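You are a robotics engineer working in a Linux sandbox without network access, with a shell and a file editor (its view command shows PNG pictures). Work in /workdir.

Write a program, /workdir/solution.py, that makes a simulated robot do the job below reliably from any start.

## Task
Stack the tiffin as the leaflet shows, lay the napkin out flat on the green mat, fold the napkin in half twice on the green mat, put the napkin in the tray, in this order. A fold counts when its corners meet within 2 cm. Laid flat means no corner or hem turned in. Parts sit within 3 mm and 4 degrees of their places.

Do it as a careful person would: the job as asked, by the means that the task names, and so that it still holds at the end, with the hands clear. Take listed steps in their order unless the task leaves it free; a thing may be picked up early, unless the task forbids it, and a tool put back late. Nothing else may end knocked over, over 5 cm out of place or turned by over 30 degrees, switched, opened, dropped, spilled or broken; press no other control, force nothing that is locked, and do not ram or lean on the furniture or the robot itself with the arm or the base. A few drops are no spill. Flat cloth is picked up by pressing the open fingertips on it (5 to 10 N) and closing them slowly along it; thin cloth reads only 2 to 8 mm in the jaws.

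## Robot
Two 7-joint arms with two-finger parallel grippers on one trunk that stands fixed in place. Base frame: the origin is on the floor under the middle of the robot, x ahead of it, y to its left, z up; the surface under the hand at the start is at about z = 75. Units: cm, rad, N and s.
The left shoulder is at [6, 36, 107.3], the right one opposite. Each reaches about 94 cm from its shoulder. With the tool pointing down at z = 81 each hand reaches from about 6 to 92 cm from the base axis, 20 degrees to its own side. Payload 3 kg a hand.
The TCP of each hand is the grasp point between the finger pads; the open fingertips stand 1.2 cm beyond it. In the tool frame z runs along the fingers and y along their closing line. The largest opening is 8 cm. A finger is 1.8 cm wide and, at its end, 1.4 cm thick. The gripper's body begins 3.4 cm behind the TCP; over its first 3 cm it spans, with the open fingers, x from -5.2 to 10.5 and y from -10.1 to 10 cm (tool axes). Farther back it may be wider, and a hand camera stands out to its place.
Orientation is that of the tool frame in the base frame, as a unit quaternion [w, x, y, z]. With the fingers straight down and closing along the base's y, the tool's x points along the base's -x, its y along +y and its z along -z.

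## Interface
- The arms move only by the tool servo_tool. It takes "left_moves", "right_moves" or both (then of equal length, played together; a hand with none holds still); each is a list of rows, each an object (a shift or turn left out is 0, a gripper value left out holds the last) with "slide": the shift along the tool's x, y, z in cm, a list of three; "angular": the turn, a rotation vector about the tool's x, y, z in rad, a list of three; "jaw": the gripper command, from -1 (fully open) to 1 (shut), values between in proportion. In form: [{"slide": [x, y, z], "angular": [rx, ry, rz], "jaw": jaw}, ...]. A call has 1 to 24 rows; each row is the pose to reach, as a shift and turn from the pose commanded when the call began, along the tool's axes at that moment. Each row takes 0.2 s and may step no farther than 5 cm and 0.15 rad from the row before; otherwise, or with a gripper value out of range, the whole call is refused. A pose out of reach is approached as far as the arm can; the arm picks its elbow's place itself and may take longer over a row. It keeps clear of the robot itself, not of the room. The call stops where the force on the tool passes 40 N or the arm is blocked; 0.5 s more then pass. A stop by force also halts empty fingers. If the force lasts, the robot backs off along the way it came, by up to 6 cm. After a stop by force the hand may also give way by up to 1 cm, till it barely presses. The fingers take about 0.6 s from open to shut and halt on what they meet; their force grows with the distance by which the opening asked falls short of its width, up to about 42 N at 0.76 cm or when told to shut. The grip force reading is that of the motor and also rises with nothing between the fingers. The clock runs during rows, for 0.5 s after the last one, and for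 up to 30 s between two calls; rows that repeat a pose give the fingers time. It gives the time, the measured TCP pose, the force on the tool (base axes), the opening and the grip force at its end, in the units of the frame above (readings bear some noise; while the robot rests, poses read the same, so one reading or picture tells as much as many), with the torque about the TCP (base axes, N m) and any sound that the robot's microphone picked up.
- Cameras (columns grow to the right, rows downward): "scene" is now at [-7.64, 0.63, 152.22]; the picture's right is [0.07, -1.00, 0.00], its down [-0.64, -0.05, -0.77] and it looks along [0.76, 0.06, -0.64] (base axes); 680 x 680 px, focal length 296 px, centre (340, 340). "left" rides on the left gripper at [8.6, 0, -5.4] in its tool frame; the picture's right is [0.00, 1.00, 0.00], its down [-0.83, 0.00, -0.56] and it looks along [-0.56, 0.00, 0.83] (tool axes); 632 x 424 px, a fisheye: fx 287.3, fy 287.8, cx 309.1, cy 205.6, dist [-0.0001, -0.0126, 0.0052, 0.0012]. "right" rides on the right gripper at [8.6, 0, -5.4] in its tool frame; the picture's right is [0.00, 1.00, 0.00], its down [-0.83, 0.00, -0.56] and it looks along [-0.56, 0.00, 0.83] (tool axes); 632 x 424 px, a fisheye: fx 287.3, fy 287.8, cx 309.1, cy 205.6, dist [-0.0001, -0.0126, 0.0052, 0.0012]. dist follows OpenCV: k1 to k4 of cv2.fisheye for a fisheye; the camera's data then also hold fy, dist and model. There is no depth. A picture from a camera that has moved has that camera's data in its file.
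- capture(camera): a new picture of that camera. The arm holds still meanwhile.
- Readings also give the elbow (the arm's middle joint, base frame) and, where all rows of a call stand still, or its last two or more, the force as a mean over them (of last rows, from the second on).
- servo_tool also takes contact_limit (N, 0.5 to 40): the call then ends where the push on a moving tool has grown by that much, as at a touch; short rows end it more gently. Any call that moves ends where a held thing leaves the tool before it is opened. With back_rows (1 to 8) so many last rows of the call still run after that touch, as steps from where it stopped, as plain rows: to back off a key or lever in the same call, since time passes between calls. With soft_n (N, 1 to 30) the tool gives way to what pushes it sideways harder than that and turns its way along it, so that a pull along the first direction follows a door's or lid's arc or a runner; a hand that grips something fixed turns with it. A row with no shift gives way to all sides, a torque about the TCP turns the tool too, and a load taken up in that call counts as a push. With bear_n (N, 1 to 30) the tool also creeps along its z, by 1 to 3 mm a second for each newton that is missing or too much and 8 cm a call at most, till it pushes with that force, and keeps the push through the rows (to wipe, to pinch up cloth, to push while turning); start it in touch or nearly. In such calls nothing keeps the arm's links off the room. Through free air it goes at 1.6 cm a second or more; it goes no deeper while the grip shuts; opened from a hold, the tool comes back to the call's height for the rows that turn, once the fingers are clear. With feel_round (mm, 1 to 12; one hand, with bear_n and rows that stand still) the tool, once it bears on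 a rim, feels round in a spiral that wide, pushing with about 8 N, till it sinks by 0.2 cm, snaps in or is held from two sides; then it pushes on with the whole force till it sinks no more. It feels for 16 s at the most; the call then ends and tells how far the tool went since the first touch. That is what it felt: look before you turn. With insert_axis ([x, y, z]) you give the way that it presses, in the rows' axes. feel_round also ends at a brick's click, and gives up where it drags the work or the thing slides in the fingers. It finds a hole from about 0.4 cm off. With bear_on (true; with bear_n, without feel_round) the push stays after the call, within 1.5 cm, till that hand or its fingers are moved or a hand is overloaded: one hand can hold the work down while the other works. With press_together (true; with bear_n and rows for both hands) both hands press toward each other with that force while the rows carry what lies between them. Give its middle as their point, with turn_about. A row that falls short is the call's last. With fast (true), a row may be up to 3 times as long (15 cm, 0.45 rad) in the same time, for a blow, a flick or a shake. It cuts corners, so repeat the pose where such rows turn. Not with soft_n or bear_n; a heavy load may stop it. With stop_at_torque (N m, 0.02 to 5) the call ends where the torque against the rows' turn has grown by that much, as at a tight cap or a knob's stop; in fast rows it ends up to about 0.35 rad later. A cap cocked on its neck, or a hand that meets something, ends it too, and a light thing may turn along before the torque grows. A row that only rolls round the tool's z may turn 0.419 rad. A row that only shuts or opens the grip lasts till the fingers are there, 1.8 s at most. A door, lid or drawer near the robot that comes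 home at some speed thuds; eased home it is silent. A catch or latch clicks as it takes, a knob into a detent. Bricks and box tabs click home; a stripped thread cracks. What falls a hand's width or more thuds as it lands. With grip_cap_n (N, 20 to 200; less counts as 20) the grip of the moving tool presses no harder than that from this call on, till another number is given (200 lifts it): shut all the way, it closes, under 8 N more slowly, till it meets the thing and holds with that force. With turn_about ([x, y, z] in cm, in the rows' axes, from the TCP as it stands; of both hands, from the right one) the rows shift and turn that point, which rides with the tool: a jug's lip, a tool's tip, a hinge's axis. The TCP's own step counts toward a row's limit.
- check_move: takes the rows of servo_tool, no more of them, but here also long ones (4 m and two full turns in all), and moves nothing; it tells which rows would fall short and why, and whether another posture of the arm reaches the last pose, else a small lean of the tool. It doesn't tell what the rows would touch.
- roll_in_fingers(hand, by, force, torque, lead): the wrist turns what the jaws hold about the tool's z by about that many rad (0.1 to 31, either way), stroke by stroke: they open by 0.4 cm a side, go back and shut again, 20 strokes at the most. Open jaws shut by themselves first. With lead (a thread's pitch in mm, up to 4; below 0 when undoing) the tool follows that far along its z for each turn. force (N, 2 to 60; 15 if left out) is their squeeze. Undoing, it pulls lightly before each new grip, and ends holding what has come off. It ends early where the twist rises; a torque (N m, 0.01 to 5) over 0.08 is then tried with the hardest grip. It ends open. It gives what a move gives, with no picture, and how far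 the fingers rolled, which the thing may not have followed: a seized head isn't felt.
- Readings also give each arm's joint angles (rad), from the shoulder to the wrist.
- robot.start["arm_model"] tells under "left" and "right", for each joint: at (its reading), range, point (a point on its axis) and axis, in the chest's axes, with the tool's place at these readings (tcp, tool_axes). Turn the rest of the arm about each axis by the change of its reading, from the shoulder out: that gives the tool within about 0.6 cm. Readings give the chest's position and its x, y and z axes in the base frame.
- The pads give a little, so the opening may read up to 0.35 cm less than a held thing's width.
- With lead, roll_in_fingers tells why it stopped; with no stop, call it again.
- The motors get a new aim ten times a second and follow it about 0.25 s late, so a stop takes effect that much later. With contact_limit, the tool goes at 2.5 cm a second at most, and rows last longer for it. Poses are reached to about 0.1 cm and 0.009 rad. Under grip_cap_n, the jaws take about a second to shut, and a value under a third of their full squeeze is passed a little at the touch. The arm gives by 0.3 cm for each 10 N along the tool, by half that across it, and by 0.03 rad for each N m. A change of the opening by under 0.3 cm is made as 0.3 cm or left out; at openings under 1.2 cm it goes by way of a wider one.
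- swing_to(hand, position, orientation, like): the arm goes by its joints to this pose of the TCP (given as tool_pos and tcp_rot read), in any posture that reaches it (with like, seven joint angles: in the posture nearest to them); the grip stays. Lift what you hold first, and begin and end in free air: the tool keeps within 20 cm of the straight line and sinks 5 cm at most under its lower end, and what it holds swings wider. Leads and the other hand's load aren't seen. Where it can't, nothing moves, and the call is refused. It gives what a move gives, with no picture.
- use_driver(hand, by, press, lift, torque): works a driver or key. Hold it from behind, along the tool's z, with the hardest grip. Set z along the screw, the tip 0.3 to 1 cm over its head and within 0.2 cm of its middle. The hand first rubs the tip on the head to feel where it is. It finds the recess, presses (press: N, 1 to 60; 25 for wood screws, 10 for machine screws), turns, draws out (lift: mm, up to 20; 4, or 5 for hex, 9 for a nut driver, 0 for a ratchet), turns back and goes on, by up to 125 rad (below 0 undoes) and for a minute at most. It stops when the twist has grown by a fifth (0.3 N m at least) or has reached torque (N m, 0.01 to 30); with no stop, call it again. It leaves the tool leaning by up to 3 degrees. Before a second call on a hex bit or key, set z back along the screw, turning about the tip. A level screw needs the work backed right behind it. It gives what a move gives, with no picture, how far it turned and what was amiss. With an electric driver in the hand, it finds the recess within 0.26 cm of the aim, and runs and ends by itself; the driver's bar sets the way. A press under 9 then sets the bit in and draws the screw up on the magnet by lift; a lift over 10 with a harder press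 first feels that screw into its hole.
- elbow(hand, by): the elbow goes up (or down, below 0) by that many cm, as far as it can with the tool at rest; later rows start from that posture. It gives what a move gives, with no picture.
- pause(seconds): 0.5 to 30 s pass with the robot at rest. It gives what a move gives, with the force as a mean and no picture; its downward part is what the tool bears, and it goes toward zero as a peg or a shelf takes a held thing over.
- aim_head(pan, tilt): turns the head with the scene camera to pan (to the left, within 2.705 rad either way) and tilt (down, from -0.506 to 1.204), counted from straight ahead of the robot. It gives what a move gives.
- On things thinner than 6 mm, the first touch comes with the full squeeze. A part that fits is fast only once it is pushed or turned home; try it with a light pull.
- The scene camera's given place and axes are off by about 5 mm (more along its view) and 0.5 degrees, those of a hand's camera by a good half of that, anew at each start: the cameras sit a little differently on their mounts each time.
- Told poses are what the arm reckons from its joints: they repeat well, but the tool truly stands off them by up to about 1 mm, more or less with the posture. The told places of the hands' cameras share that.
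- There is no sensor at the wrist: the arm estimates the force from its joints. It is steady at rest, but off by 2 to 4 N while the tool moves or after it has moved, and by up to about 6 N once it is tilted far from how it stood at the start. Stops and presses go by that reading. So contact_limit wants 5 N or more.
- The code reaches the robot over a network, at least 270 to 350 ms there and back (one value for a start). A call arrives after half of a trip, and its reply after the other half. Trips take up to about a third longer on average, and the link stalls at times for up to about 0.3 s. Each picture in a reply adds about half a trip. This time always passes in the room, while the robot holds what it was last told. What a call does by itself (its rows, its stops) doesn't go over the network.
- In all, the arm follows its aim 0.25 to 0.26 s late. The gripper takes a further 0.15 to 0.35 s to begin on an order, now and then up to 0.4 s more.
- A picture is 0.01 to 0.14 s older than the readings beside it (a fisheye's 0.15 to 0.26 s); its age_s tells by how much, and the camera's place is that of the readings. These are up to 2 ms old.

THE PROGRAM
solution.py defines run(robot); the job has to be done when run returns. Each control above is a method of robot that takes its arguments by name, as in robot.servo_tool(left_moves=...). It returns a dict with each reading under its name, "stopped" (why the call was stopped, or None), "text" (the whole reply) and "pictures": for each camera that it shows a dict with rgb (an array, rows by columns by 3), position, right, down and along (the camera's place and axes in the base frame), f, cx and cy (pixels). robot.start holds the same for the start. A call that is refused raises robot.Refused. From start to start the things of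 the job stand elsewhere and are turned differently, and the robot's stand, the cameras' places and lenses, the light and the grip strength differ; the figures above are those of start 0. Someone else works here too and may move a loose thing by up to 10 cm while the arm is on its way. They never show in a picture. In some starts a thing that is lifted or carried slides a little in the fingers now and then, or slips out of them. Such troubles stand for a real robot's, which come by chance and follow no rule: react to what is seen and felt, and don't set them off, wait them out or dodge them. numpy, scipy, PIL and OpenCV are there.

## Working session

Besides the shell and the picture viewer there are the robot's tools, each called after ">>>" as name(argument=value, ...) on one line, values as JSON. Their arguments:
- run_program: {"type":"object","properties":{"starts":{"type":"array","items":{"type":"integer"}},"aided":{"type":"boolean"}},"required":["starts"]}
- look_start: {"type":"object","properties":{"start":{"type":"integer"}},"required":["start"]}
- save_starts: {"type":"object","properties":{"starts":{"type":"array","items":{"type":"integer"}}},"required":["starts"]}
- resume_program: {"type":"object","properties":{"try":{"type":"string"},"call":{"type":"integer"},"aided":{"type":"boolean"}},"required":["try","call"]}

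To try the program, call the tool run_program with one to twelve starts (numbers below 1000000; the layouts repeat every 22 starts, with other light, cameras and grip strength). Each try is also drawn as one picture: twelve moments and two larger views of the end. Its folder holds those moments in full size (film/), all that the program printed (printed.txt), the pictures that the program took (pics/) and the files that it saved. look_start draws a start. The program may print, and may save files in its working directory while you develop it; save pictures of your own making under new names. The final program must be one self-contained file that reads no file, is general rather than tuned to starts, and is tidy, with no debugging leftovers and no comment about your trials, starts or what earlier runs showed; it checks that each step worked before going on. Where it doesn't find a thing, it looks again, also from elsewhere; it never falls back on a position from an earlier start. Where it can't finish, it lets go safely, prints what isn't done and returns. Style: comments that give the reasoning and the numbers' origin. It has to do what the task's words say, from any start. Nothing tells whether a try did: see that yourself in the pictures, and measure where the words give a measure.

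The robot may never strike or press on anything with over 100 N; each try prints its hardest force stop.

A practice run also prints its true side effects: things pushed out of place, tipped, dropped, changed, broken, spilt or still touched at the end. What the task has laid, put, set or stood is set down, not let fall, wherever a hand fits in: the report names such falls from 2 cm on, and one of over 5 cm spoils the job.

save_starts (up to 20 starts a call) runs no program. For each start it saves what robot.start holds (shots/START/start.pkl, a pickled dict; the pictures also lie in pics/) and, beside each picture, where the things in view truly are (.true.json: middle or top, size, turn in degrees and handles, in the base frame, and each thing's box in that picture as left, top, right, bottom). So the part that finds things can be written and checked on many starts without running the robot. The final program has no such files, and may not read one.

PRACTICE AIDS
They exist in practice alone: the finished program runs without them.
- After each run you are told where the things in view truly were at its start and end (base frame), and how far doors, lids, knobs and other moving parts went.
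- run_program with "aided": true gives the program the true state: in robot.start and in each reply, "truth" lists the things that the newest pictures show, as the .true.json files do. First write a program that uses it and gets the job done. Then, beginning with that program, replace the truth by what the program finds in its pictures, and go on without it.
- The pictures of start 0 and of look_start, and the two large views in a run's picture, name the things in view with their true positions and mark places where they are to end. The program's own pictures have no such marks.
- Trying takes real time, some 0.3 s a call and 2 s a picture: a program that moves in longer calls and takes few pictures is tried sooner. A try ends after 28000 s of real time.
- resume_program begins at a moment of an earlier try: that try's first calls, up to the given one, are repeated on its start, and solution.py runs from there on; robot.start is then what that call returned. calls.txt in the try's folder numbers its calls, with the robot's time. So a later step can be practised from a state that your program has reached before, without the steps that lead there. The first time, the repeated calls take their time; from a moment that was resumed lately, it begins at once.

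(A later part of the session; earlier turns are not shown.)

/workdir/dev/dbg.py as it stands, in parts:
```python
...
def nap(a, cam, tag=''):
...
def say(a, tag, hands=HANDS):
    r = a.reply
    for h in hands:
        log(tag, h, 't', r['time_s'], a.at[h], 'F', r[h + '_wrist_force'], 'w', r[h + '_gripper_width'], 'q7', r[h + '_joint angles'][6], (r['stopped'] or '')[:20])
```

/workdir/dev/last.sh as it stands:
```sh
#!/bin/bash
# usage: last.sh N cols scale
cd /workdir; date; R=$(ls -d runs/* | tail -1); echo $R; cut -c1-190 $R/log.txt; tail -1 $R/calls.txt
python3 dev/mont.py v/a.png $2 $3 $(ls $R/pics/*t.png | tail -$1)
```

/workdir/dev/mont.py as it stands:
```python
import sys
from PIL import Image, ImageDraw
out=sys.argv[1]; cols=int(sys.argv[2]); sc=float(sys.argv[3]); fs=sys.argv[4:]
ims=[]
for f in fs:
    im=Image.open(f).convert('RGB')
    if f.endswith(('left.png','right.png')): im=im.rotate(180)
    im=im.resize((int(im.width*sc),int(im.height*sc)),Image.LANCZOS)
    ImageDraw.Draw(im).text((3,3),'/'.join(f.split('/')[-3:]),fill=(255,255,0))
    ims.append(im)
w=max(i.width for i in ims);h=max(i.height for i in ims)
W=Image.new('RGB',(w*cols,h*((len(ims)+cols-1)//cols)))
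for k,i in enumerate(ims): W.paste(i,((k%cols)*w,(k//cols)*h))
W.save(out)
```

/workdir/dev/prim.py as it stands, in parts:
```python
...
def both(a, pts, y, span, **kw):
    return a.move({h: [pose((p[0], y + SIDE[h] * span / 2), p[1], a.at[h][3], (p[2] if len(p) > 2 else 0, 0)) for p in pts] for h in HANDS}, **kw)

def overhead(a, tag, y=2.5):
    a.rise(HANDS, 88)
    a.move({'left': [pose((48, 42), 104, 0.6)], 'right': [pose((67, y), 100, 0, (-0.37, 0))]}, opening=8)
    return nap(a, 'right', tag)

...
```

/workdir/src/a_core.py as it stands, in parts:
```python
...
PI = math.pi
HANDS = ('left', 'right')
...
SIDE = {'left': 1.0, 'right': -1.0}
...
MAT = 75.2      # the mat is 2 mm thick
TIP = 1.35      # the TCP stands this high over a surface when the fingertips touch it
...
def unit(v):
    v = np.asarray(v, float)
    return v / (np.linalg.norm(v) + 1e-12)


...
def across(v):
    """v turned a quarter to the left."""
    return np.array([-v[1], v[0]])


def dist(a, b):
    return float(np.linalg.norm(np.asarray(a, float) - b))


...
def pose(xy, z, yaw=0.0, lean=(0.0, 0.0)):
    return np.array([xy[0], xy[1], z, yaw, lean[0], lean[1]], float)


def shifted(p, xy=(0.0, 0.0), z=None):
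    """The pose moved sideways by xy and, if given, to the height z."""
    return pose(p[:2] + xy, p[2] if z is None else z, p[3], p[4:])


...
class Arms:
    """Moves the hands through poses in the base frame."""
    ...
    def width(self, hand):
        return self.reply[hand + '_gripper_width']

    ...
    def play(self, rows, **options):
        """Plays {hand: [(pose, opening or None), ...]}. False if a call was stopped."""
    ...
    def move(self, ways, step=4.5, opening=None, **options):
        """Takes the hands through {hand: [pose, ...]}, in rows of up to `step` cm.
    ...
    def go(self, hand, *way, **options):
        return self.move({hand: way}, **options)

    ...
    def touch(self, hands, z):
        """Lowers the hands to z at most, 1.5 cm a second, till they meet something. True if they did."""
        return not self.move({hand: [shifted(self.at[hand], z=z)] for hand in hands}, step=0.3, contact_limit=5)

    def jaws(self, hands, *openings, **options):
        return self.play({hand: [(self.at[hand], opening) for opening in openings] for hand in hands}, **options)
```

View /workdir/v/a.png

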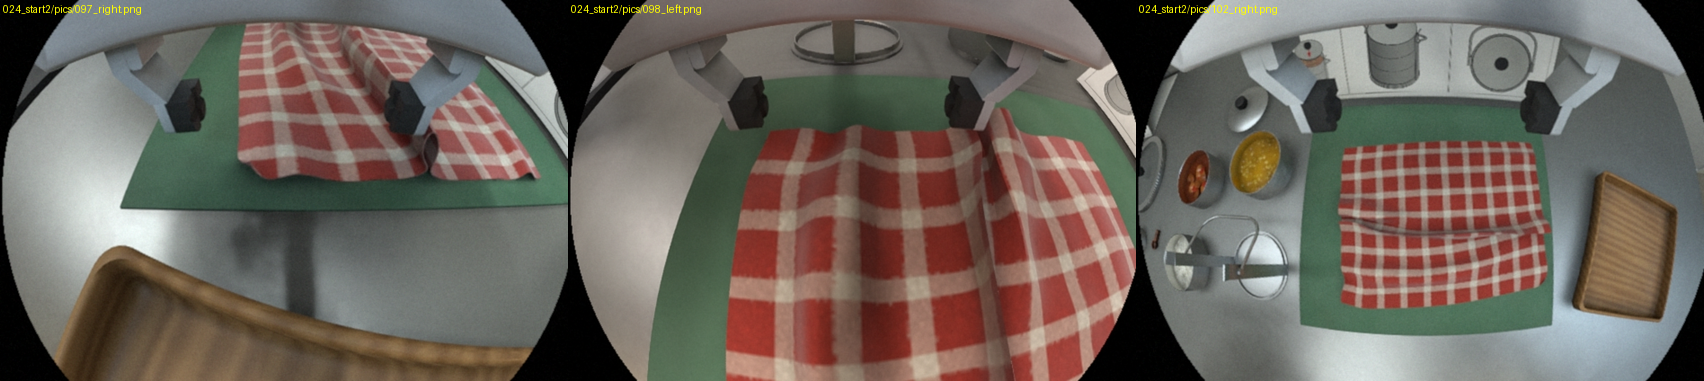

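```bash
cd /workdir; tail -11 runs/024_start2/calls.txt; cat >> dev/prim.py <<'EOF'

def drag(a, h, xy, by, yaw, f=5, z=MAT, hover=84):
    a.go(h, pose(xy, max(hover, a.at[h][2] - 8), yaw), pose(xy, z + TIP + 1.2, yaw), opening=0)
    a.touch([h], z + TIP - 0.6)
    a.go(h, a.at[h], shifted(a.at[h], np.asarray(by, float)), step=1.0, bear_n=f); say(a, 'dragged', [h])
    a.go(h, shifted(a.at[h], z=a.at[h][2] + 3), step=1.5)

def scoop(a, spots, span=5.0, gap=0.9, f=7, hover=86, rate=0.45):
    """spots {hand: (edge point, out, yaw)}"""
    hands = list(spots); w = span + gap
    P = {h: pose(np.asarray(e) + np.asarray(o) * (gap - w / 2), MAT + TIP + 0.9, y) for h, (e, o, y) in spots.items()}
    a.move({h: [shifted(p, z=max(hover, a.at[h][2] - 6)), p] for h, p in P.items()}, opening=w)
    a.touch(hands, MAT + TIP - 0.6)
    for k in range(4):
        ws = [w] * (2 if k == 0 else 0) + list(np.arange(max(a.width(h) for h in hands) - rate, 1.3, -rate)) + [0] * 3
        ok = a.jaws(hands, *ws, bear_n=f)
        say(a, 'scoop', hands)
        if ok:
            break
EOF
cat > dev/x1.py <<'EOF'

def run(robot):
    a = Arms(robot)
    o = np.array([-1.0, 0])
    drag(a, 'right', (73, 0.5), (5, -0.5), 0.0)
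    c = overhead(a, 'dragged')
    Y = PI / 2
    a.move({'left': [pose((56, 20), 100, Y)], 'right': [pose((56, -11), 100, Y)]})
    u = unit((c[0] - c[3])[:2]); o = across(u)
    scoop(a, {'left': (c[0, :2] - u * 1.5, o, Y), 'right': (c[3, :2] + u * 1.5, o, Y)}, hover=94)
    nap(a, 'right', 'scooped'); nap(a, 'left', 'scooped')
    s = dist(a.at['left'][:2], a.at['right'][:2])
    both(a, [(a.at['left'][0], 79), (60, 90), (57, 101)], 0.0, s, step=3); say(a, 'up')
    nap(a, 'right', 'up'); nap(a, 'left', 'up')
EOF
cat src/a_core.py dev/dbg.py dev/prim.py dev/x1.py > solution.py
```

```text
62 136.4 s servo_tool
63 138.2 s servo_tool
64 140.0 s servo_tool
65 150.8 s servo_tool
66 152.8 s servo_tool
67 154.2 s servo_tool
68 154.5 s capture
69 155.0 s capture
70 157.0 s servo_tool
71 161.1 s servo_tool
72 161.3 s capture
```

>>> resume_program(try="024_start2", call=71, aided=true)

```text
start 2: the program ran to its end; ended at 201 s after 16 calls; force stops 0; side effects: tf napkin is still touched; picture: runs/025_start2/film.png
truly, at the start (base frame, cm): rice tin middle [56.4, 43.0, 77.3], turned -68.0 degrees; dal tin middle [72.5, 27.0, 77.3], turned -90.0 degrees; stew tin middle [70.7, 41.3, 77.3], turned -95.0 degrees; tiffin lid middle [84.5, 35.0, 76.7], turned -77.0 degrees; napkin middle [84.3, -33.9, 76.7], its own corners [[83.0, -24.0, 75.3], [88.5, -30.8, 75.1], [91.6, -40.3, 75.1], [76.8, -33.1, 75.1]], 26% lying open; green mat top [66.5, 2.5, 75.2], turned 90.0 degrees; tray top [59.4, -30.8, 75.5], turned -108.0 degrees; tray middle [59.4, -30.8, 76.4], turned -108.0 degrees; tiffin carrier middle [58.7, 27.0, 82.0], turned -90.0 degrees
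truly, at the end (base frame, cm): rice tin middle [56.4, 43.0, 77.3], turned -68.0 degrees; dal tin middle [72.5, 27.0, 77.3], turned -90.0 degrees; stew tin middle [70.7, 41.3, 77.3], turned -95.0 degrees; tiffin lid middle [84.5, 35.0, 76.7], turned -77.0 degrees; napkin middle [57.3, -0.6, 90.4], its own corners [[57.0, 12.6, 99.5], [61.1, 11.5, 77.9], [56.5, -14.4, 77.9], [56.9, -12.8, 100.2]], 13% lying open; green mat top [66.5, 2.5, 75.2], turned 90.0 degrees; tray top [59.4, -30.8, 75.5], turned -108.0 degrees; tiffin carrier middle [58.7, 27.0, 82.0], turned -90.0 degrees; tray middle [59.4, -30.8, 76.4], turned -108.0 degrees; tiffin leaflet middle [93.7, 4.5, 88.3], turned -90.0 degrees
```

```bash
cd /workdir; dev/last.sh 5 3 0.9; tail -22 $(ls -d runs/* | tail -1)/calls.txt
```

```text
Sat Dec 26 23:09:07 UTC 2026
runs/025_start2
   !! 167.9 ['right hand out of reach, approached as far as the arm can: row 7 (row 7: the arm is stretched; short by 0.5 cm and 0.0 rad)']
dragged right t 167.9 [77.42  0.12 76.53  0.   -0.    0.01] F [-2.1, 2.4, 4.0] w 0.0 q7 0.45 
   NAP dragged [[54.4, 13.6, 75.6], [78.3, 13.9, 75.4], [79.9, -13.1, 75.3], [57.0, -13.0, 76.0]] open 0.89 top 77.6 sides [23.9 27.  22.9 26.7]
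scoop left t 195.1 [56.77 12.23 76.56  1.57  0.01 -0.01] F [2.9, -2.9, 6.6] w 0.31 q7 1.84 
scoop right t 195.1 [ 58.98 -11.24  76.54   1.57   0.    -0.  ] F [0.1, 2.0, 6.2] w 0.26 q7 -1.0 
   NAP scooped [[56.7, 13.2, 75.5], [78.4, 13.9, 75.3], [80.1, -12.8, 75.3], [58.9, -12.2, 76.1]] open 0.83 top 78.2 sides [21.7 26.8 21.2 25.5]
   NAP scooped [[56.7, 13.2, 75.5], [78.4, 13.9, 75.3], [80.1, -12.8, 75.3], [58.9, -12.2, 76.1]] open 0.83 top 78.2 sides [21.7 26.8 21.2 25.5]
up left t 199.3 [ 57.06  11.71 100.56   1.57  -0.01   0.  ] F [-0.1, -0.2, -2.4] w 0.22 q7 1.98 
up right t 199.3 [ 56.98 -11.85 100.71   1.57   0.    -0.  ] F [0.2, 0.4, -1.0] w 0.22 q7 -1.1 
   NAP up [[57.0, 12.6, 99.5], [60.9, 11.4, 77.8], [55.9, -14.4, 77.9], [56.9, -12.8, 100.2]] open 0.12 top 102.3 sides [22.1 26.3 22.4 25.4]
   NAP up [[57.0, 12.6, 99.5], [60.3, 12.0, 77.8], [57.2, -14.4, 77.8], [56.9, -12.8, 100.2]] open 0.12 top 102.3 sides [22.  26.6 22.5 25.4]
87 200.2 s capture
66 152.8 s servo_tool
67 154.2 s servo_tool
68 154.5 s capture
69 155.0 s capture
70 157.0 s servo_tool
71 161.1 s servo_tool
72 163.7 s servo_tool
73 165.7 s servo_tool
74 167.9 s servo_tool
75 169.5 s servo_tool
76 171.1 s servo_tool
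77 173.1 s servo_tool
78 173.4 s capture
79 177.6 s servo_tool
80 180.2 s servo_tool
81 182.1 s servo_tool
82 195.1 s servo_tool
83 195.4 s capture
84 195.9 s capture
85 199.3 s servo_tool
86 199.7 s capture
87 200.2 s capture
```

View /workdir/v/a.png

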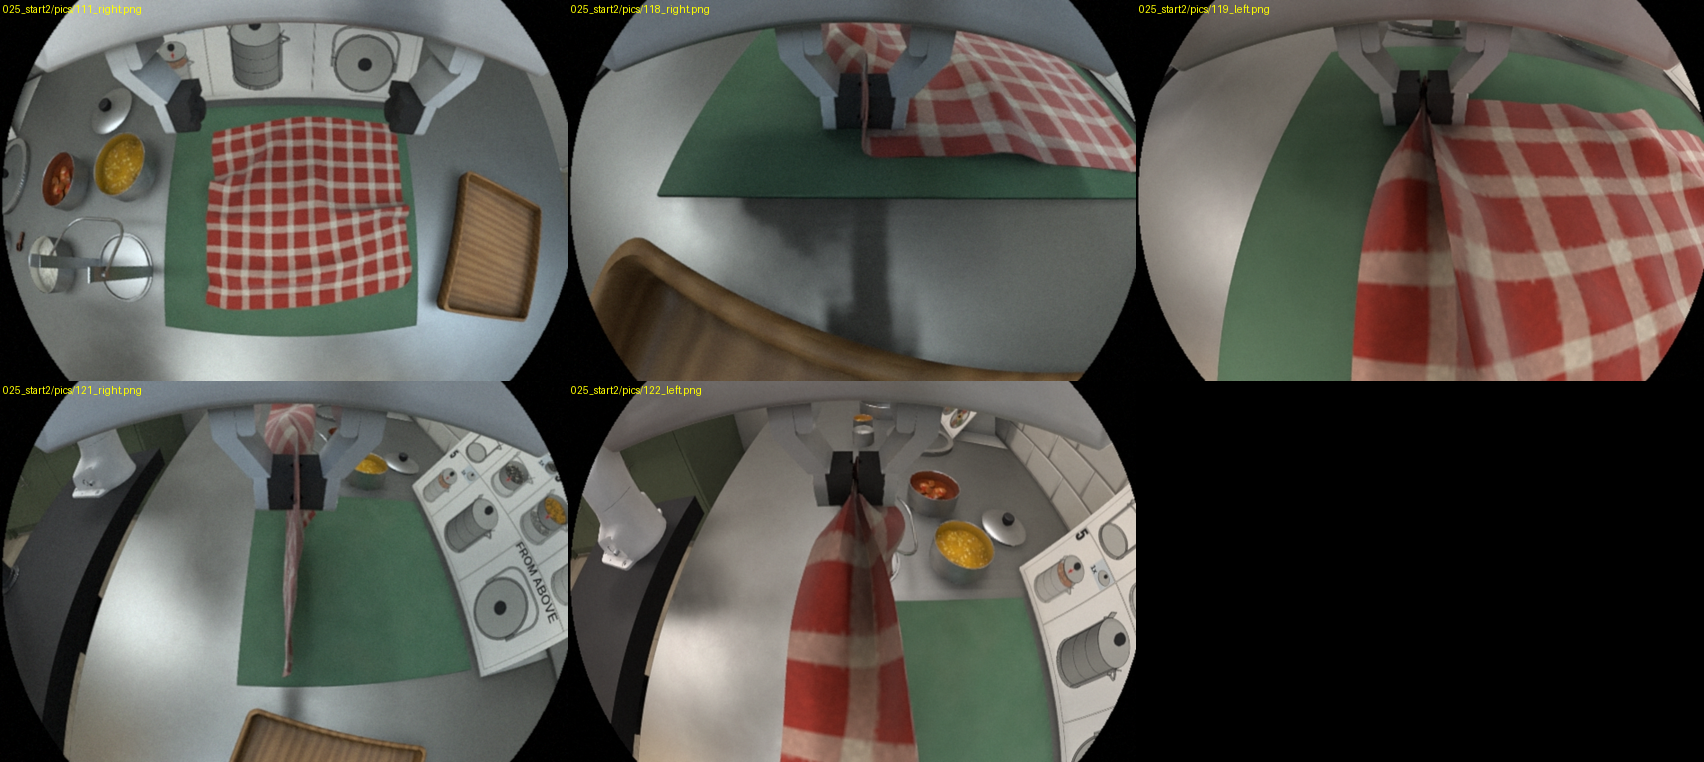

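```bash
cd /workdir; cat >> dev/prim.py <<'EOF'

def pull_back(a, outs, total, span=8.0, f=5, z=MAT, rate=0.65):
    """the inner pad ends `total` behind the TCP's place"""
    hands = list(outs)
    a.touch(hands, z + TIP - 0.6)
    ws = np.r_[np.arange(1.5, span, rate), span, span, span]
    k = np.linspace(0, 1, len(ws) + 1)[1:]
    a.play({h: [(a.at[h], None)] * 2 + [(shifted(a.at[h], -np.asarray(o) * (total - span / 2) * t), w) for t, w in zip(k, ws)] for h, o in outs.items()}, bear_n=f)
    say(a, 'pulled', hands)
    a.move({h: [shifted(a.at[h], z=a.at[h][2] + 2.5)] for h in hands}, step=1.0)
EOF
cat > dev/x1.py <<'EOF'

def run(robot):
    a = Arms(robot)
    o = np.array([-1.0, 0])
    s = 24.3
    both(a, [(56, 100), (58, 98), (74.5, 84.5)], 0.0, s, step=2); say(a, 'fwd')
    c = nap(a, 'right', 'fwd'); nap(a, 'left', 'fwd')
    F = {'left': c[1], 'right': c[2]}
    u = unit((c[1] - c[2])[:2]); o = across(u); mid = (c[1] + c[2])[:2] / 2
    a.move({h: [pose(mid + u * SIDE[h] * s / 2 - o * d, z, PI / 2) for d, z in ((11, 84.5), (4, 81), (0, 78.3))] for h in HANDS}, step=2); say(a, 'back')
    nap(a, 'right', 'back'); nap(a, 'left', 'back')
    pull_back(a, {h: o for h in HANDS}, 5.3, span=7)
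    nap(a, 'right', 'rel'); nap(a, 'left', 'rel')
    overhead(a, 'end')
EOF
cat src/a_core.py dev/dbg.py dev/prim.py dev/x1.py > solution.py
```

```text
(no output)
```

>>> resume_program(try="025_start2", call=85, aided=true)

```text
start 2: the program ran to its end; ended at 223 s after 14 calls; force stops 0; side effects: none; picture: runs/026_start2/film.png
truly, at the start (base frame, cm): rice tin middle [56.4, 43.0, 77.3], turned -68.0 degrees; dal tin middle [72.5, 27.0, 77.3], turned -90.0 degrees; stew tin middle [70.7, 41.3, 77.3], turned -95.0 degrees; tiffin lid middle [84.5, 35.0, 76.7], turned -77.0 degrees; napkin middle [84.3, -33.9, 76.7], its own corners [[83.0, -24.0, 75.3], [88.5, -30.8, 75.1], [91.6, -40.3, 75.1], [76.8, -33.1, 75.1]], 26% lying open; green mat top [66.5, 2.5, 75.2], turned 90.0 degrees; tray top [59.4, -30.8, 75.5], turned -108.0 degrees; tray middle [59.4, -30.8, 76.4], turned -108.0 degrees; tiffin carrier middle [58.7, 27.0, 82.0], turned -90.0 degrees
truly, at the end (base frame, cm): rice tin middle [56.4, 43.0, 77.3], turned -68.0 degrees; dal tin middle [72.5, 27.0, 77.3], turned -90.0 degrees; stew tin middle [70.7, 41.3, 77.3], turned -95.0 degrees; tiffin lid middle [84.5, 35.0, 76.7], turned -77.0 degrees; napkin middle [63.1, -1.3, 75.6], its own corners [[60.9, 12.2, 75.7], [58.8, 11.8, 75.2], [56.2, -14.1, 75.3], [56.7, -14.4, 76.0]], 47% lying open; green mat top [66.5, 2.5, 75.2], turned 90.0 degrees; tray top [59.4, -30.8, 75.5], turned -108.0 degrees; tiffin leaflet middle [93.7, 4.5, 88.3], turned -90.0 degrees; tiffin carrier middle [58.7, 27.0, 82.0], turned -90.0 degrees; spice scoop middle [59.0, 58.0, 75.5], turned -20.0 degrees; salt cup middle [58.0, 66.5, 77.0], turned -90.0 degrees; tray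 middle [59.4, -30.8, 76.4], turned -108.0 degrees; turmeric cup middle [58.0, 75.5, 77.0], turned -90.0 degrees
```

```bash
cd /workdir; dev/last.sh 7 3 0.85; tail -16 $(ls -d runs/* | tail -1)/calls.txt | tr '\n' ';'
```

```text
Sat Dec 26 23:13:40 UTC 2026
runs/026_start2
fwd left t 203.4 [74.54 12.17 84.47  1.57  0.    0.  ] F [-1.4, -1.5, -1.1] w 0.22 q7 1.8 
fwd right t 203.4 [ 74.46 -12.09  84.42   1.57  -0.     0.  ] F [0.2, 0.1, -0.4] w 0.22 q7 -1.16 
   NAP fwd [[74.5, 13.1, 83.4], [58.9, 12.2, 75.2], [56.5, -14.0, 75.4], [74.4, -13.1, 84.0]] open 0.67 top 86.1 sides [17.6 26.3 19.9 26.2]
   NAP fwd [[74.5, 13.1, 83.4], [58.9, 12.2, 75.2], [56.5, -14.0, 75.4], [74.4, -13.1, 84.0]] open 0.67 top 86.1 sides [17.6 26.3 19.9 26.2]
back left t 207.7 [58.76 11.21 78.38  1.57 -0.    0.  ] F [1.4, -0.8, -1.0] w 0.22 q7 1.86 
back right t 207.7 [ 56.61 -13.02  78.27   1.57   0.    -0.  ] F [-0.1, 0.3, -0.6] w 0.22 q7 -1.0 
   NAP back [[58.7, 12.1, 77.3], [58.9, 12.2, 75.2], [56.2, -14.1, 75.3], [56.6, -14.0, 77.9]] open 0.4 top 79.9 sides [ 2.1 26.4  2.6 26.2]
   NAP back [[58.7, 12.1, 77.3], [58.9, 12.2, 75.2], [56.2, -14.1, 75.3], [56.6, -14.0, 77.9]] open 0.4 top 79.9 sides [ 2.1 26.4  2.6 26.2]
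pulled left t 214.6 [60.55 11.02 76.67  1.57  0.   -0.  ] F [-2.0, 0.6, 3.5] w 7.03 q7 1.84 
pulled right t 214.6 [ 58.37 -13.15  76.56   1.57   0.01  -0.01] F [-2.4, 1.0, 5.0] w 6.97 q7 -1.0 
   NAP rel [[60.9, 12.2, 75.7], [58.8, 11.8, 75.2], [56.2, -14.1, 75.3], [56.7, -14.4, 76.0]] open 0.47 top 77.2 sides [ 2.2 26.   0.9 26.9]
   NAP rel [[60.9, 12.2, 75.7], [58.8, 11.8, 75.2], [56.2, -14.1, 75.3], [56.7, -14.4, 76.0]] open 0.47 top 77.2 sides [ 2.2 26.   0.9 26.9]
   NAP end [[60.9, 12.2, 75.7], [58.8, 11.8, 75.2], [56.2, -14.1, 75.3], [56.7, -14.4, 76.0]] open 0.47 top 77.2 sides [ 2.2 26.   0.9 26.9]
99 223.1 s capture
84 195.9 s capture;85 199.3 s servo_tool;86 203.4 s servo_tool;87 203.7 s capture;88 204.1 s capture;89 207.7 s servo_tool;90 208.0 s capture;91 208.5 s capture;92 211.0 s servo_tool;93 214.6 s servo_tool;94 216.1 s servo_tool;95 216.3 s capture;96 216.8 s capture;97 218.8 s servo_tool;98 222.8 s servo_tool;99 223.1 s capture;
```

View /workdir/v/a.png

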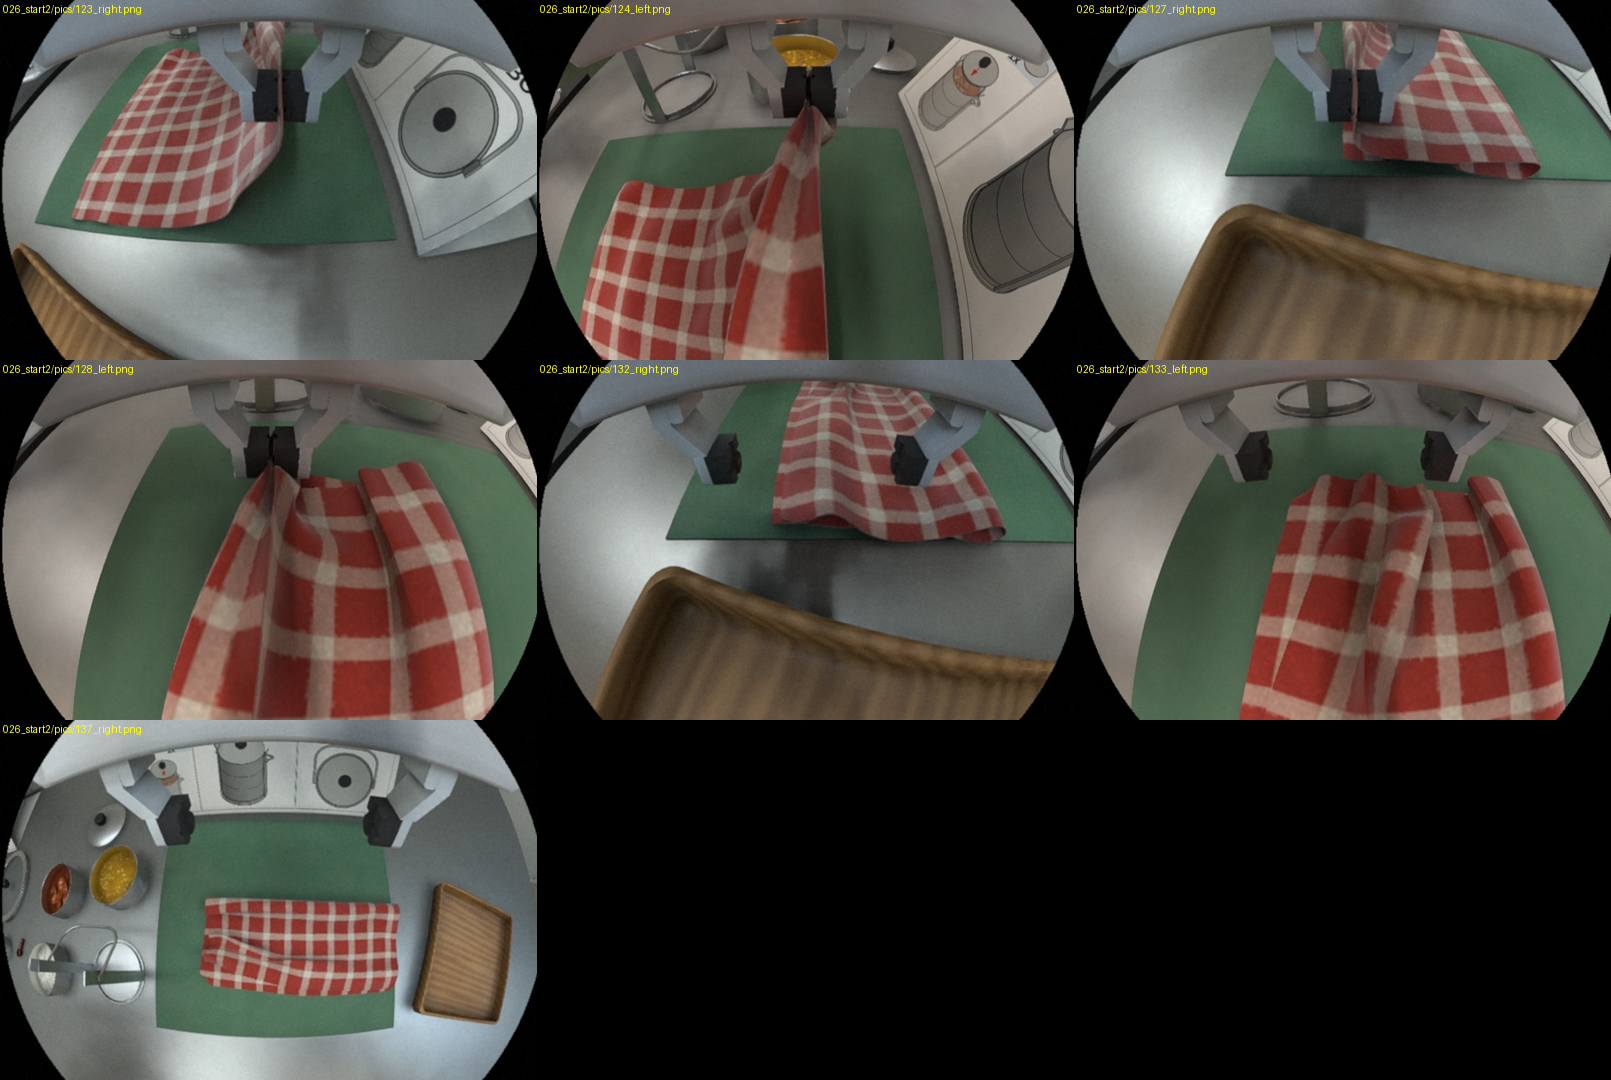

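```bash
cd /workdir; cat >> dev/prim.py <<'EOF'

def scoop(a, spots, span=5.0, gap=0.9, f=7, hover=86, rate=0.3, z=MAT):
    """spots {hand: (edge point, out, yaw)}; the inner pad stays"""
    hands = list(spots); w = span + gap
    at = lambda h, w, z: pose(np.asarray(spots[h][0]) + np.asarray(spots[h][1]) * (w / 2 - span), z, spots[h][2])
    a.move({h: [at(h, w, max(hover, a.at[h][2] - 6)), at(h, w, z + TIP + 1.2)] for h in hands}, opening=w)
    a.touch(hands, z + TIP - 0.6)
    for k in range(4):
        ws = [w] * (2 if k == 0 else 0) + list(np.arange(max(a.width(h) for h in hands) - rate, 1.3, -rate)) + [0] * 3
        ok = a.play({h: [(at(h, v, a.at[h][2]), v) for v in ws] for h in hands}, bear_n=f)
        say(a, 'scoop', hands)
        if ok:
            break
EOF
cat > dev/x1.py <<'EOF'

def run(robot):
    a = Arms(robot)
    h = 'right'
    o = np.array([0, -1.0])
    scoop(a, {h: ((62.9, -14.8), o, 0.0)}, span=5.3)
    nap(a, h, 'scooped')
    a.go(h, shifted(a.at[h], z=79), pose((62.9, -2), 90), pose((62.9, -2), 101), step=3); say(a, 'up', [h])
    nap(a, h, 'up')
    Y = PI / 2
    a.go(h, pose((58, 0), 101, Y), step=3)
    nap(a, h, 'turned')
    a.go(h, pose((59, 0), 99, Y), pose((61, 0), 97, Y), pose((77, 0), 84.5, Y), step=2)
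    c = nap(a, h, 'fwd')
    F = (c[0] + c[1])[:2] / 2; E = (c[2] + c[3])[:2] / 2
    side = (E - a.at[h][:2])[1]
    o = np.array([-1.0, 0])
    a.go(h, *[pose(F + [d, -side], z, Y) for d, z in ((11, 84.5), (4, 81), (0, 78.5))], step=2)
    nap(a, h, 'back')
    pull_back(a, {h: o}, 4.3, span=6.5)
    nap(a, h, 'rel')
    overhead(a, 'end')
EOF
cat src/a_core.py dev/dbg.py dev/prim.py dev/x1.py > solution.py
```

```text
(no output)
```

>>> resume_program(try="026_start2", call=98, aided=true)

```text
start 2: the program ran to its end; ended at 264 s after 19 calls; force stops 0; side effects: none; picture: runs/027_start2/film.png
truly, at the start (base frame, cm): rice tin middle [56.4, 43.0, 77.3], turned -68.0 degrees; dal tin middle [72.5, 27.0, 77.3], turned -90.0 degrees; stew tin middle [70.7, 41.3, 77.3], turned -95.0 degrees; tiffin lid middle [84.5, 35.0, 76.7], turned -77.0 degrees; napkin middle [84.3, -33.9, 76.7], its own corners [[83.0, -24.0, 75.3], [88.5, -30.8, 75.1], [91.6, -40.3, 75.1], [76.8, -33.1, 75.1]], 26% lying open; green mat top [66.5, 2.5, 75.2], turned 90.0 degrees; tray top [59.4, -30.8, 75.5], turned -108.0 degrees; tray middle [59.4, -30.8, 76.4], turned -108.0 degrees; tiffin carrier middle [58.7, 27.0, 82.0], turned -90.0 degrees
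truly, at the end (base frame, cm): rice tin middle [56.4, 43.0, 77.3], turned -68.0 degrees; dal tin middle [72.5, 27.0, 77.3], turned -90.0 degrees; stew tin middle [70.7, 41.3, 77.3], turned -95.0 degrees; tiffin lid middle [84.5, 35.0, 76.7], turned -77.0 degrees; napkin middle [62.7, 0.6, 76.1], its own corners [[57.1, -3.7, 75.5], [58.9, -3.2, 75.2], [62.1, -4.1, 75.8], [61.8, -4.4, 76.3]], 20% lying open; green mat top [66.5, 2.5, 75.2], turned 90.0 degrees; tray top [59.4, -30.8, 75.5], turned -108.0 degrees; tiffin leaflet middle [93.7, 4.5, 88.3], turned -90.0 degrees; tiffin carrier middle [58.7, 27.0, 82.0], turned -90.0 degrees; spice scoop middle [59.0, 58.0, 75.5], turned -20.0 degrees; salt cup middle [58.0, 66.5, 77.0], turned -90.0 degrees; tray middle [59.4, -30.8, 76.4], turned -108.0 degrees; turmeric cup middle [58.0, 75.5, 77.0], turned -90.0 degrees
```

```bash
cd /workdir; dev/last.sh 7 3 0.85; tail -22 $(ls -d runs/* | tail -1)/calls.txt | tr '\n' ';'
```

```text
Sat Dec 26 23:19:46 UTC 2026
runs/027_start2
scoop right t 233.6 [63.01 -9.63 76.55 -0.    0.01 -0.  ] F [0.6, -3.0, 7.3] w 0.28 q7 0.44 
   NAP scooped [[60.1, 11.7, 75.6], [58.8, 11.8, 75.2], [59.2, -13.2, 75.7], [58.6, -12.8, 76.1]] open 0.42 top 78.1 sides [ 1.4 25.   0.8 24.6]
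up right t 237.3 [ 62.83  -1.83 100.65   0.    -0.    -0.  ] F [0.0, 0.7, -0.7] w 0.28 q7 0.54 
   NAP up [[58.0, 0.1, 77.4], [58.5, -2.1, 76.1], [58.1, -4.7, 99.4], [57.9, -4.2, 99.8]] open 0.08 top 102.0 sides [ 2.6 23.4  0.7 22.8]
   NAP turned [[56.2, -4.3, 77.7], [58.8, -3.6, 76.4], [60.9, -4.6, 99.4], [60.4, -4.7, 100.0]] open 0.07 top 102.3 sides [ 3.  23.1  0.8 22.7]
   NAP fwd [[58.1, -3.6, 76.4], [59.3, -3.2, 75.2], [80.0, -4.4, 83.0], [79.5, -4.7, 83.6]] open 0.35 top 85.8 sides [ 1.7 22.2  0.8 22.6]
   NAP back [[57.3, -3.8, 75.6], [58.9, -3.2, 75.2], [61.8, -3.2, 76.9], [61.3, -3.5, 77.6]] open 0.2 top 79.8 sides [1.8 3.4 0.9 4.5]
pulled right t 255.8 [59.7   1.13 76.61  1.57  0.01  0.  ] F [-3.5, -0.4, 4.9] w 6.43 q7 -0.84 
   NAP rel [[57.1, -3.7, 75.5], [58.9, -3.2, 75.2], [62.1, -4.1, 75.8], [61.8, -4.4, 76.3]] open 0.2 top 78.9 sides [1.9 3.4 0.7 4.8]
   NAP end [[57.1, -3.7, 75.5], [58.9, -3.2, 75.2], [62.1, -4.1, 75.8], [61.8, -4.4, 76.3]] open 0.2 top 78.9 sides [1.9 3.4 0.7 4.8]
117 263.9 s capture
96 216.8 s capture;97 218.8 s servo_tool;98 222.8 s servo_tool;99 225.9 s servo_tool;100 228.1 s servo_tool;101 233.6 s servo_tool;102 233.9 s capture;103 237.3 s servo_tool;104 237.6 s capture;105 241.4 s servo_tool;106 241.7 s capture;107 246.1 s servo_tool;108 246.4 s capture;109 249.9 s servo_tool;110 250.3 s capture;111 252.4 s servo_tool;112 255.8 s servo_tool;113 257.2 s servo_tool;114 257.6 s capture;115 259.6 s servo_tool;116 263.6 s servo_tool;117 263.9 s capture;
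```

View /workdir/v/a.png

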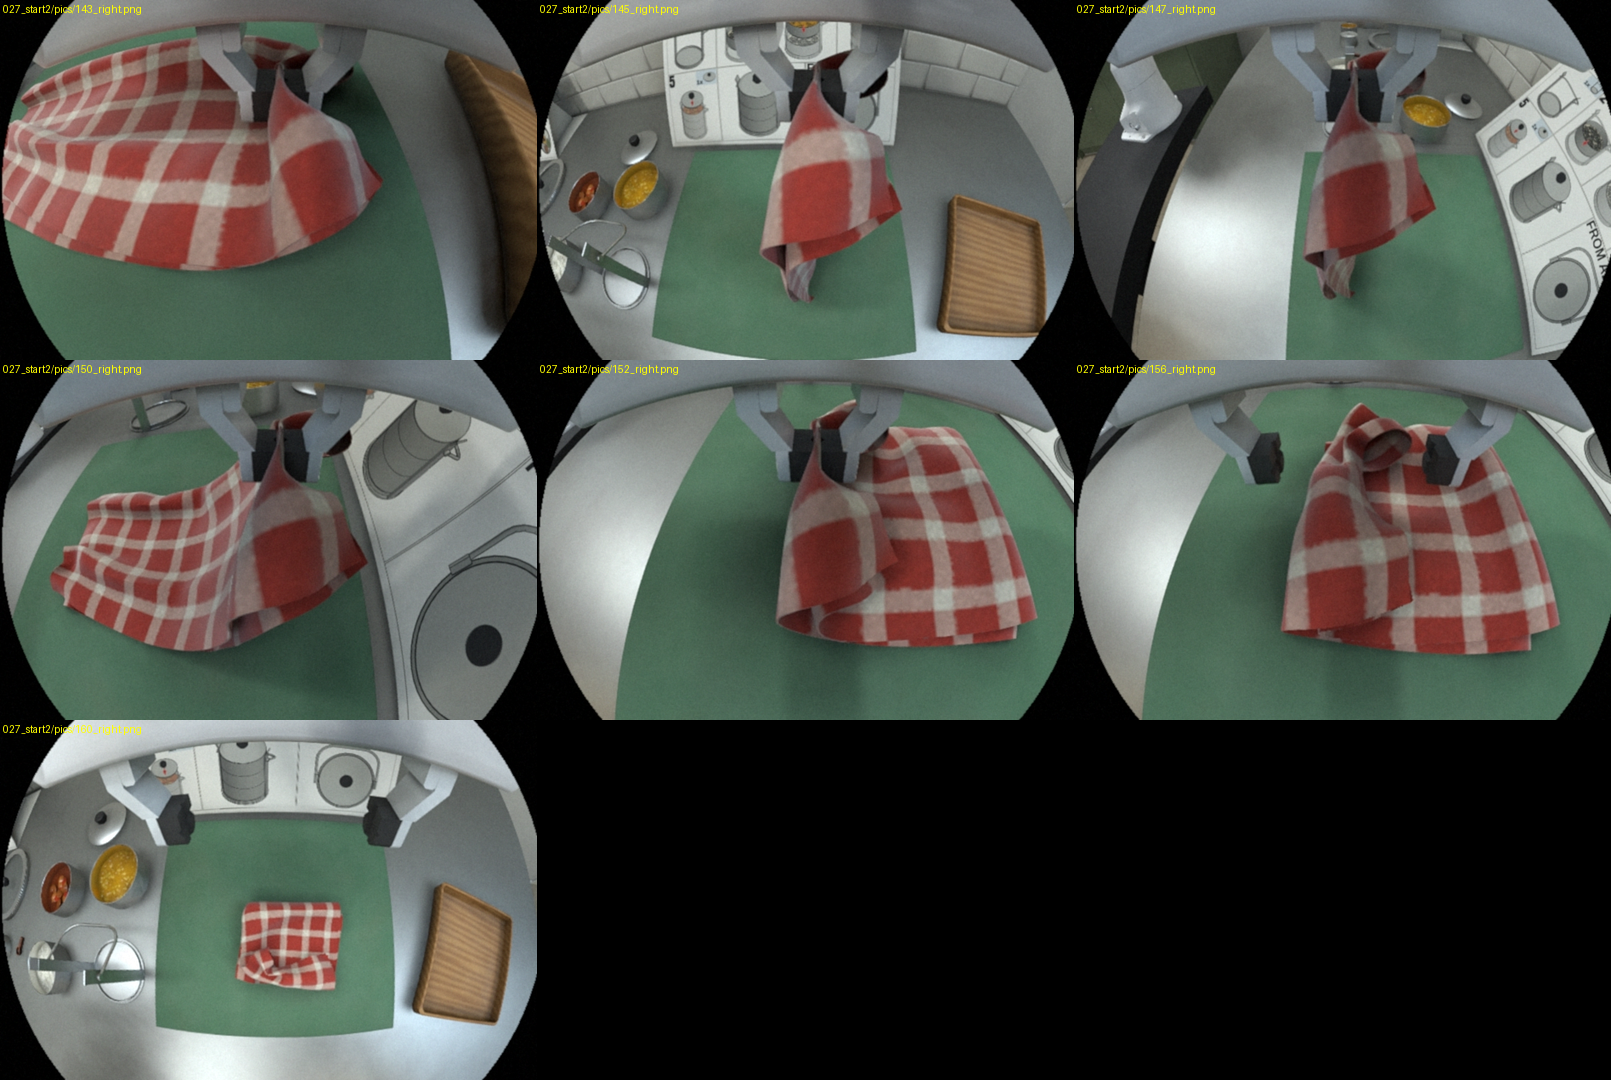

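```bash
cd /workdir; cat > dev/x1.py <<'EOF'

def run(robot):
    a = Arms(robot)
    h = 'right'
    Y = PI / 2
    a.go(h, pose((75, 0), 101, Y), step=3)
    a.go(h, pose((74, 0), 99, Y), pose((72, 0), 97, Y), pose((55, 0), 84.5, Y), step=2)
    c = nap(a, h, 'fwd')
    F = (c[0] + c[1])[:2] / 2; E = (c[2] + c[3])[:2] / 2
    side = (E - a.at[h][:2])[1]
    o = np.array([1.0, 0])
    a.go(h, *[pose(F + [-d, -side - 0.8], z, Y) for d, z in ((12, 84.5), (5, 81), (1.5, 78.7))], step=2)
    nap(a, h, 'back')
    pull_back(a, {h: o}, 3.6, span=6.5)
    nap(a, h, 'rel')
    overhead(a, 'end')
EOF
cat src/a_core.py dev/dbg.py dev/prim.py dev/x1.py > solution.py
```

```text
(no output)
```

>>> resume_program(try="027_start2", call=105, aided=true)

```text
start 2: the program ran to its end; ended at 267 s after 12 calls; force stops 0; side effects: none; picture: runs/028_start2/film.png
truly, at the start (base frame, cm): rice tin middle [56.4, 43.0, 77.3], turned -68.0 degrees; dal tin middle [72.5, 27.0, 77.3], turned -90.0 degrees; stew tin middle [70.7, 41.3, 77.3], turned -95.0 degrees; tiffin lid middle [84.5, 35.0, 76.7], turned -77.0 degrees; napkin middle [84.3, -33.9, 76.7], its own corners [[83.0, -24.0, 75.3], [88.5, -30.8, 75.1], [91.6, -40.3, 75.1], [76.8, -33.1, 75.1]], 26% lying open; green mat top [66.5, 2.5, 75.2], turned 90.0 degrees; tray top [59.4, -30.8, 75.5], turned -108.0 degrees; tray middle [59.4, -30.8, 76.4], turned -108.0 degrees; tiffin carrier middle [58.7, 27.0, 82.0], turned -90.0 degrees
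truly, at the end (base frame, cm): rice tin middle [56.4, 43.0, 77.3], turned -68.0 degrees; dal tin middle [72.5, 27.0, 77.3], turned -90.0 degrees; stew tin middle [70.7, 41.3, 77.3], turned -95.0 degrees; tiffin lid middle [84.5, 35.0, 76.7], turned -77.0 degrees; napkin middle [66.5, 0.5, 76.1], its own corners [[70.8, -4.4, 75.6], [73.8, -2.0, 76.1], [72.9, -4.3, 75.7], [71.4, -4.9, 76.0]], 24% lying open; green mat top [66.5, 2.5, 75.2], turned 90.0 degrees; tray top [59.4, -30.8, 75.5], turned -108.0 degrees; tiffin leaflet middle [93.7, 4.5, 88.3], turned -90.0 degrees; tiffin carrier middle [58.7, 27.0, 82.0], turned -90.0 degrees; spice scoop middle [59.0, 58.0, 75.5], turned -20.0 degrees; salt cup middle [58.0, 66.5, 77.0], turned -90.0 degrees; tray middle [59.4, -30.8, 76.4], turned -108.0 degrees; turmeric cup middle [58.0, 75.5, 77.0], turned -90.0 degrees
```

```bash
cd /workdir; dev/last.sh 4 2 1.1; tail -14 $(ls -d runs/* | tail -1)/calls.txt | tr '\n' ';'
```

```text
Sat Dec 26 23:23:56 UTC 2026
runs/028_start2
   NAP fwd [[70.0, -4.1, 76.2], [74.4, -1.7, 76.1], [58.3, -4.2, 83.2], [57.9, -4.5, 83.8]] open 0.33 top 85.9 sides [ 5.  17.8  0.8 14.3]
   NAP back [[70.2, -4.1, 75.8], [74.7, -1.7, 76.1], [73.7, -3.9, 77.1], [73.1, -4.3, 77.9]] open 0.24 top 80.2 sides [5.1 2.6 1.1 3.6]
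pulled right t 258.5 [70.47  0.44 76.66  1.57 -0.    0.  ] F [2.8, 0.8, 5.0] w 6.46 q7 -0.97 
   NAP rel [[70.8, -4.4, 75.6], [73.8, -2.0, 76.1], [72.9, -4.3, 75.7], [71.4, -4.9, 76.0]] open 0.24 top 79.0 sides [3.9 2.5 1.6 0.9]
   NAP end [[70.8, -4.4, 75.6], [73.8, -2.0, 76.1], [72.9, -4.3, 75.7], [71.4, -4.9, 76.0]] open 0.24 top 79.0 sides [3.9 2.5 1.6 0.9]
117 266.7 s capture
104 237.6 s capture;105 241.4 s servo_tool;106 243.8 s servo_tool;107 248.0 s servo_tool;108 248.3 s capture;109 251.7 s servo_tool;110 252.0 s capture;111 254.9 s servo_tool;112 258.5 s servo_tool;113 260.0 s servo_tool;114 260.3 s capture;115 262.3 s servo_tool;116 266.4 s servo_tool;117 266.7 s capture;
```

View /workdir/v/a.png

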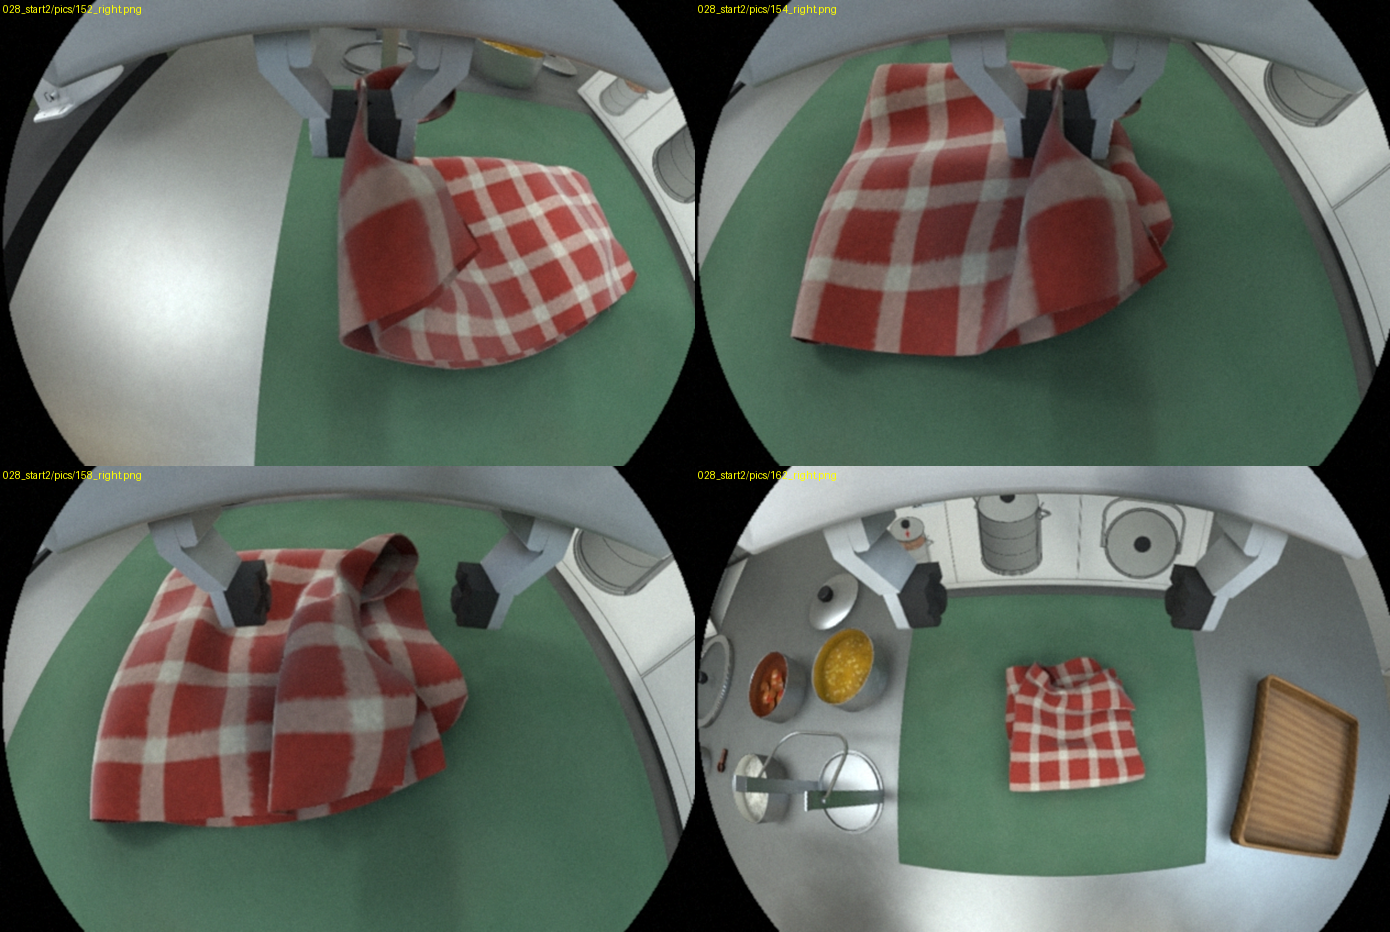

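```bash
cd /workdir; cat dev/e9.py; cut -c1-200 runs/020_start2/log.txt; cut -c1-200 runs/021_start2/log.txt; python3 dev/mont.py v/a.png 3 0.85 $(ls runs/020_start2/pics/*t.png | tail -3) $(ls runs/021_start2/pics/*t.png | tail -6)
```

```text
def run(robot):
    b = Bot(robot)
    h = 'right'; y0 = 2.5
    R9 = down(PI / 2); R0 = down(0)
    x = 63.3
    b.move(step=1.5, right=[([x, -2, 83.2], None), ([x, 2, 83.2], None), ([x, 6, 81], None), ([x, 7.8, 78.3], None)])
    nap(b, h, 'over')
    b.send({h: [(np.array([x, 7.8 + w / 2, 78.3]), R0, w) for w in (2, 4, 6, 8)]})
    nap(b, h, 'opened')
    b.move(step=1.5, right=[([x, 16, 78.8], None)])
    nap(b, h, 'swept')
    b.move(right=[(b.pos(h) + [0, 0, 8], None), ([62, y0, 100], down(0, -0.37))])
    nap(b, h, 'quarter')
scoop right t 149.8 pos [63.45, -8.87, 76.57] F [0.5, -3.9, 8.5] w 4.98 gf 0.0 stop 
   NAP scoop 5.0 [[69.9, 15.3, 75.3], [70.5, 13.0, 75.3], [69.6, -13.1, 75.3], [68.6, -11.3, 75.8]] open 0.5 top 77.2 sides [ 2.4 26.1  2.1 26.6]
scoop right t 152.9 pos [63.33, -7.43, 76.58] F [1.0, -3.7, 8.0] w 2.32 gf 0.2 stop 
   NAP scoop 2.5 [[69.9, 15.3, 75.3], [70.5, 13.0, 75.3], [67.6, -12.6, 75.3], [67.2, -10.9, 76.5]] open 0.46 top 78.3 sides [ 2.4 25.8  2.1 26.4]
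scoop right t 155.2 pos [63.33, -6.28, 76.56] F [2.0, -5.1, 7.2] w 0.28 gf 42.0 stop 
   NAP scoop 0.0 [[69.8, 15.3, 75.3], [71.1, 13.2, 75.3], [65.9, -11.4, 75.3], [66.5, -9.1, 75.5]] open 0.43 top 78.5 sides [ 2.5 25.1  2.4 24.6]
up right t 157.3 pos [63.15, -5.08, 82.1] F [0.6, 0.0, -1.3] w 0.28 gf 42.2 stop 
   NAP up [[69.8, 15.3, 75.3], [71.3, 13.0, 75.4], [65.3, -9.3, 80.1], [65.9, -8.2, 81.7]] open 0.41 top 83.9 sides [ 2.7 23.6  2.  24.7]
   NAP over [[69.8, 15.3, 75.3], [71.3, 13.0, 75.4], [66.0, 3.5, 76.2], [66.4, 4.8, 77.6]] open 0.25 top 80.0 sides [ 2.7 10.9  2.  11.3]
   NAP opened [[69.8, 15.3, 75.3], [71.3, 13.0, 75.4], [66.7, 4.4, 77.7], [65.7, 5.6, 77.6]] open 0.25 top 78.9 sides [ 2.7 10.   1.6 10.8]
   NAP swept [[69.8, 15.3, 75.3], [72.2, 13.0, 75.3], [70.3, 15.0, 78.5], [68.3, 11.4, 78.3]] open 0.26 top 78.5 sides [3.3 4.2 4.1 5.1]
   NAP quarter [[69.8, 15.3, 75.3], [72.4, 12.9, 75.3], [70.7, 16.2, 75.9], [68.8, 12.5, 77.1]] open 0.27 top 77.5 sides [3.5 3.8 4.3 3.5]
```

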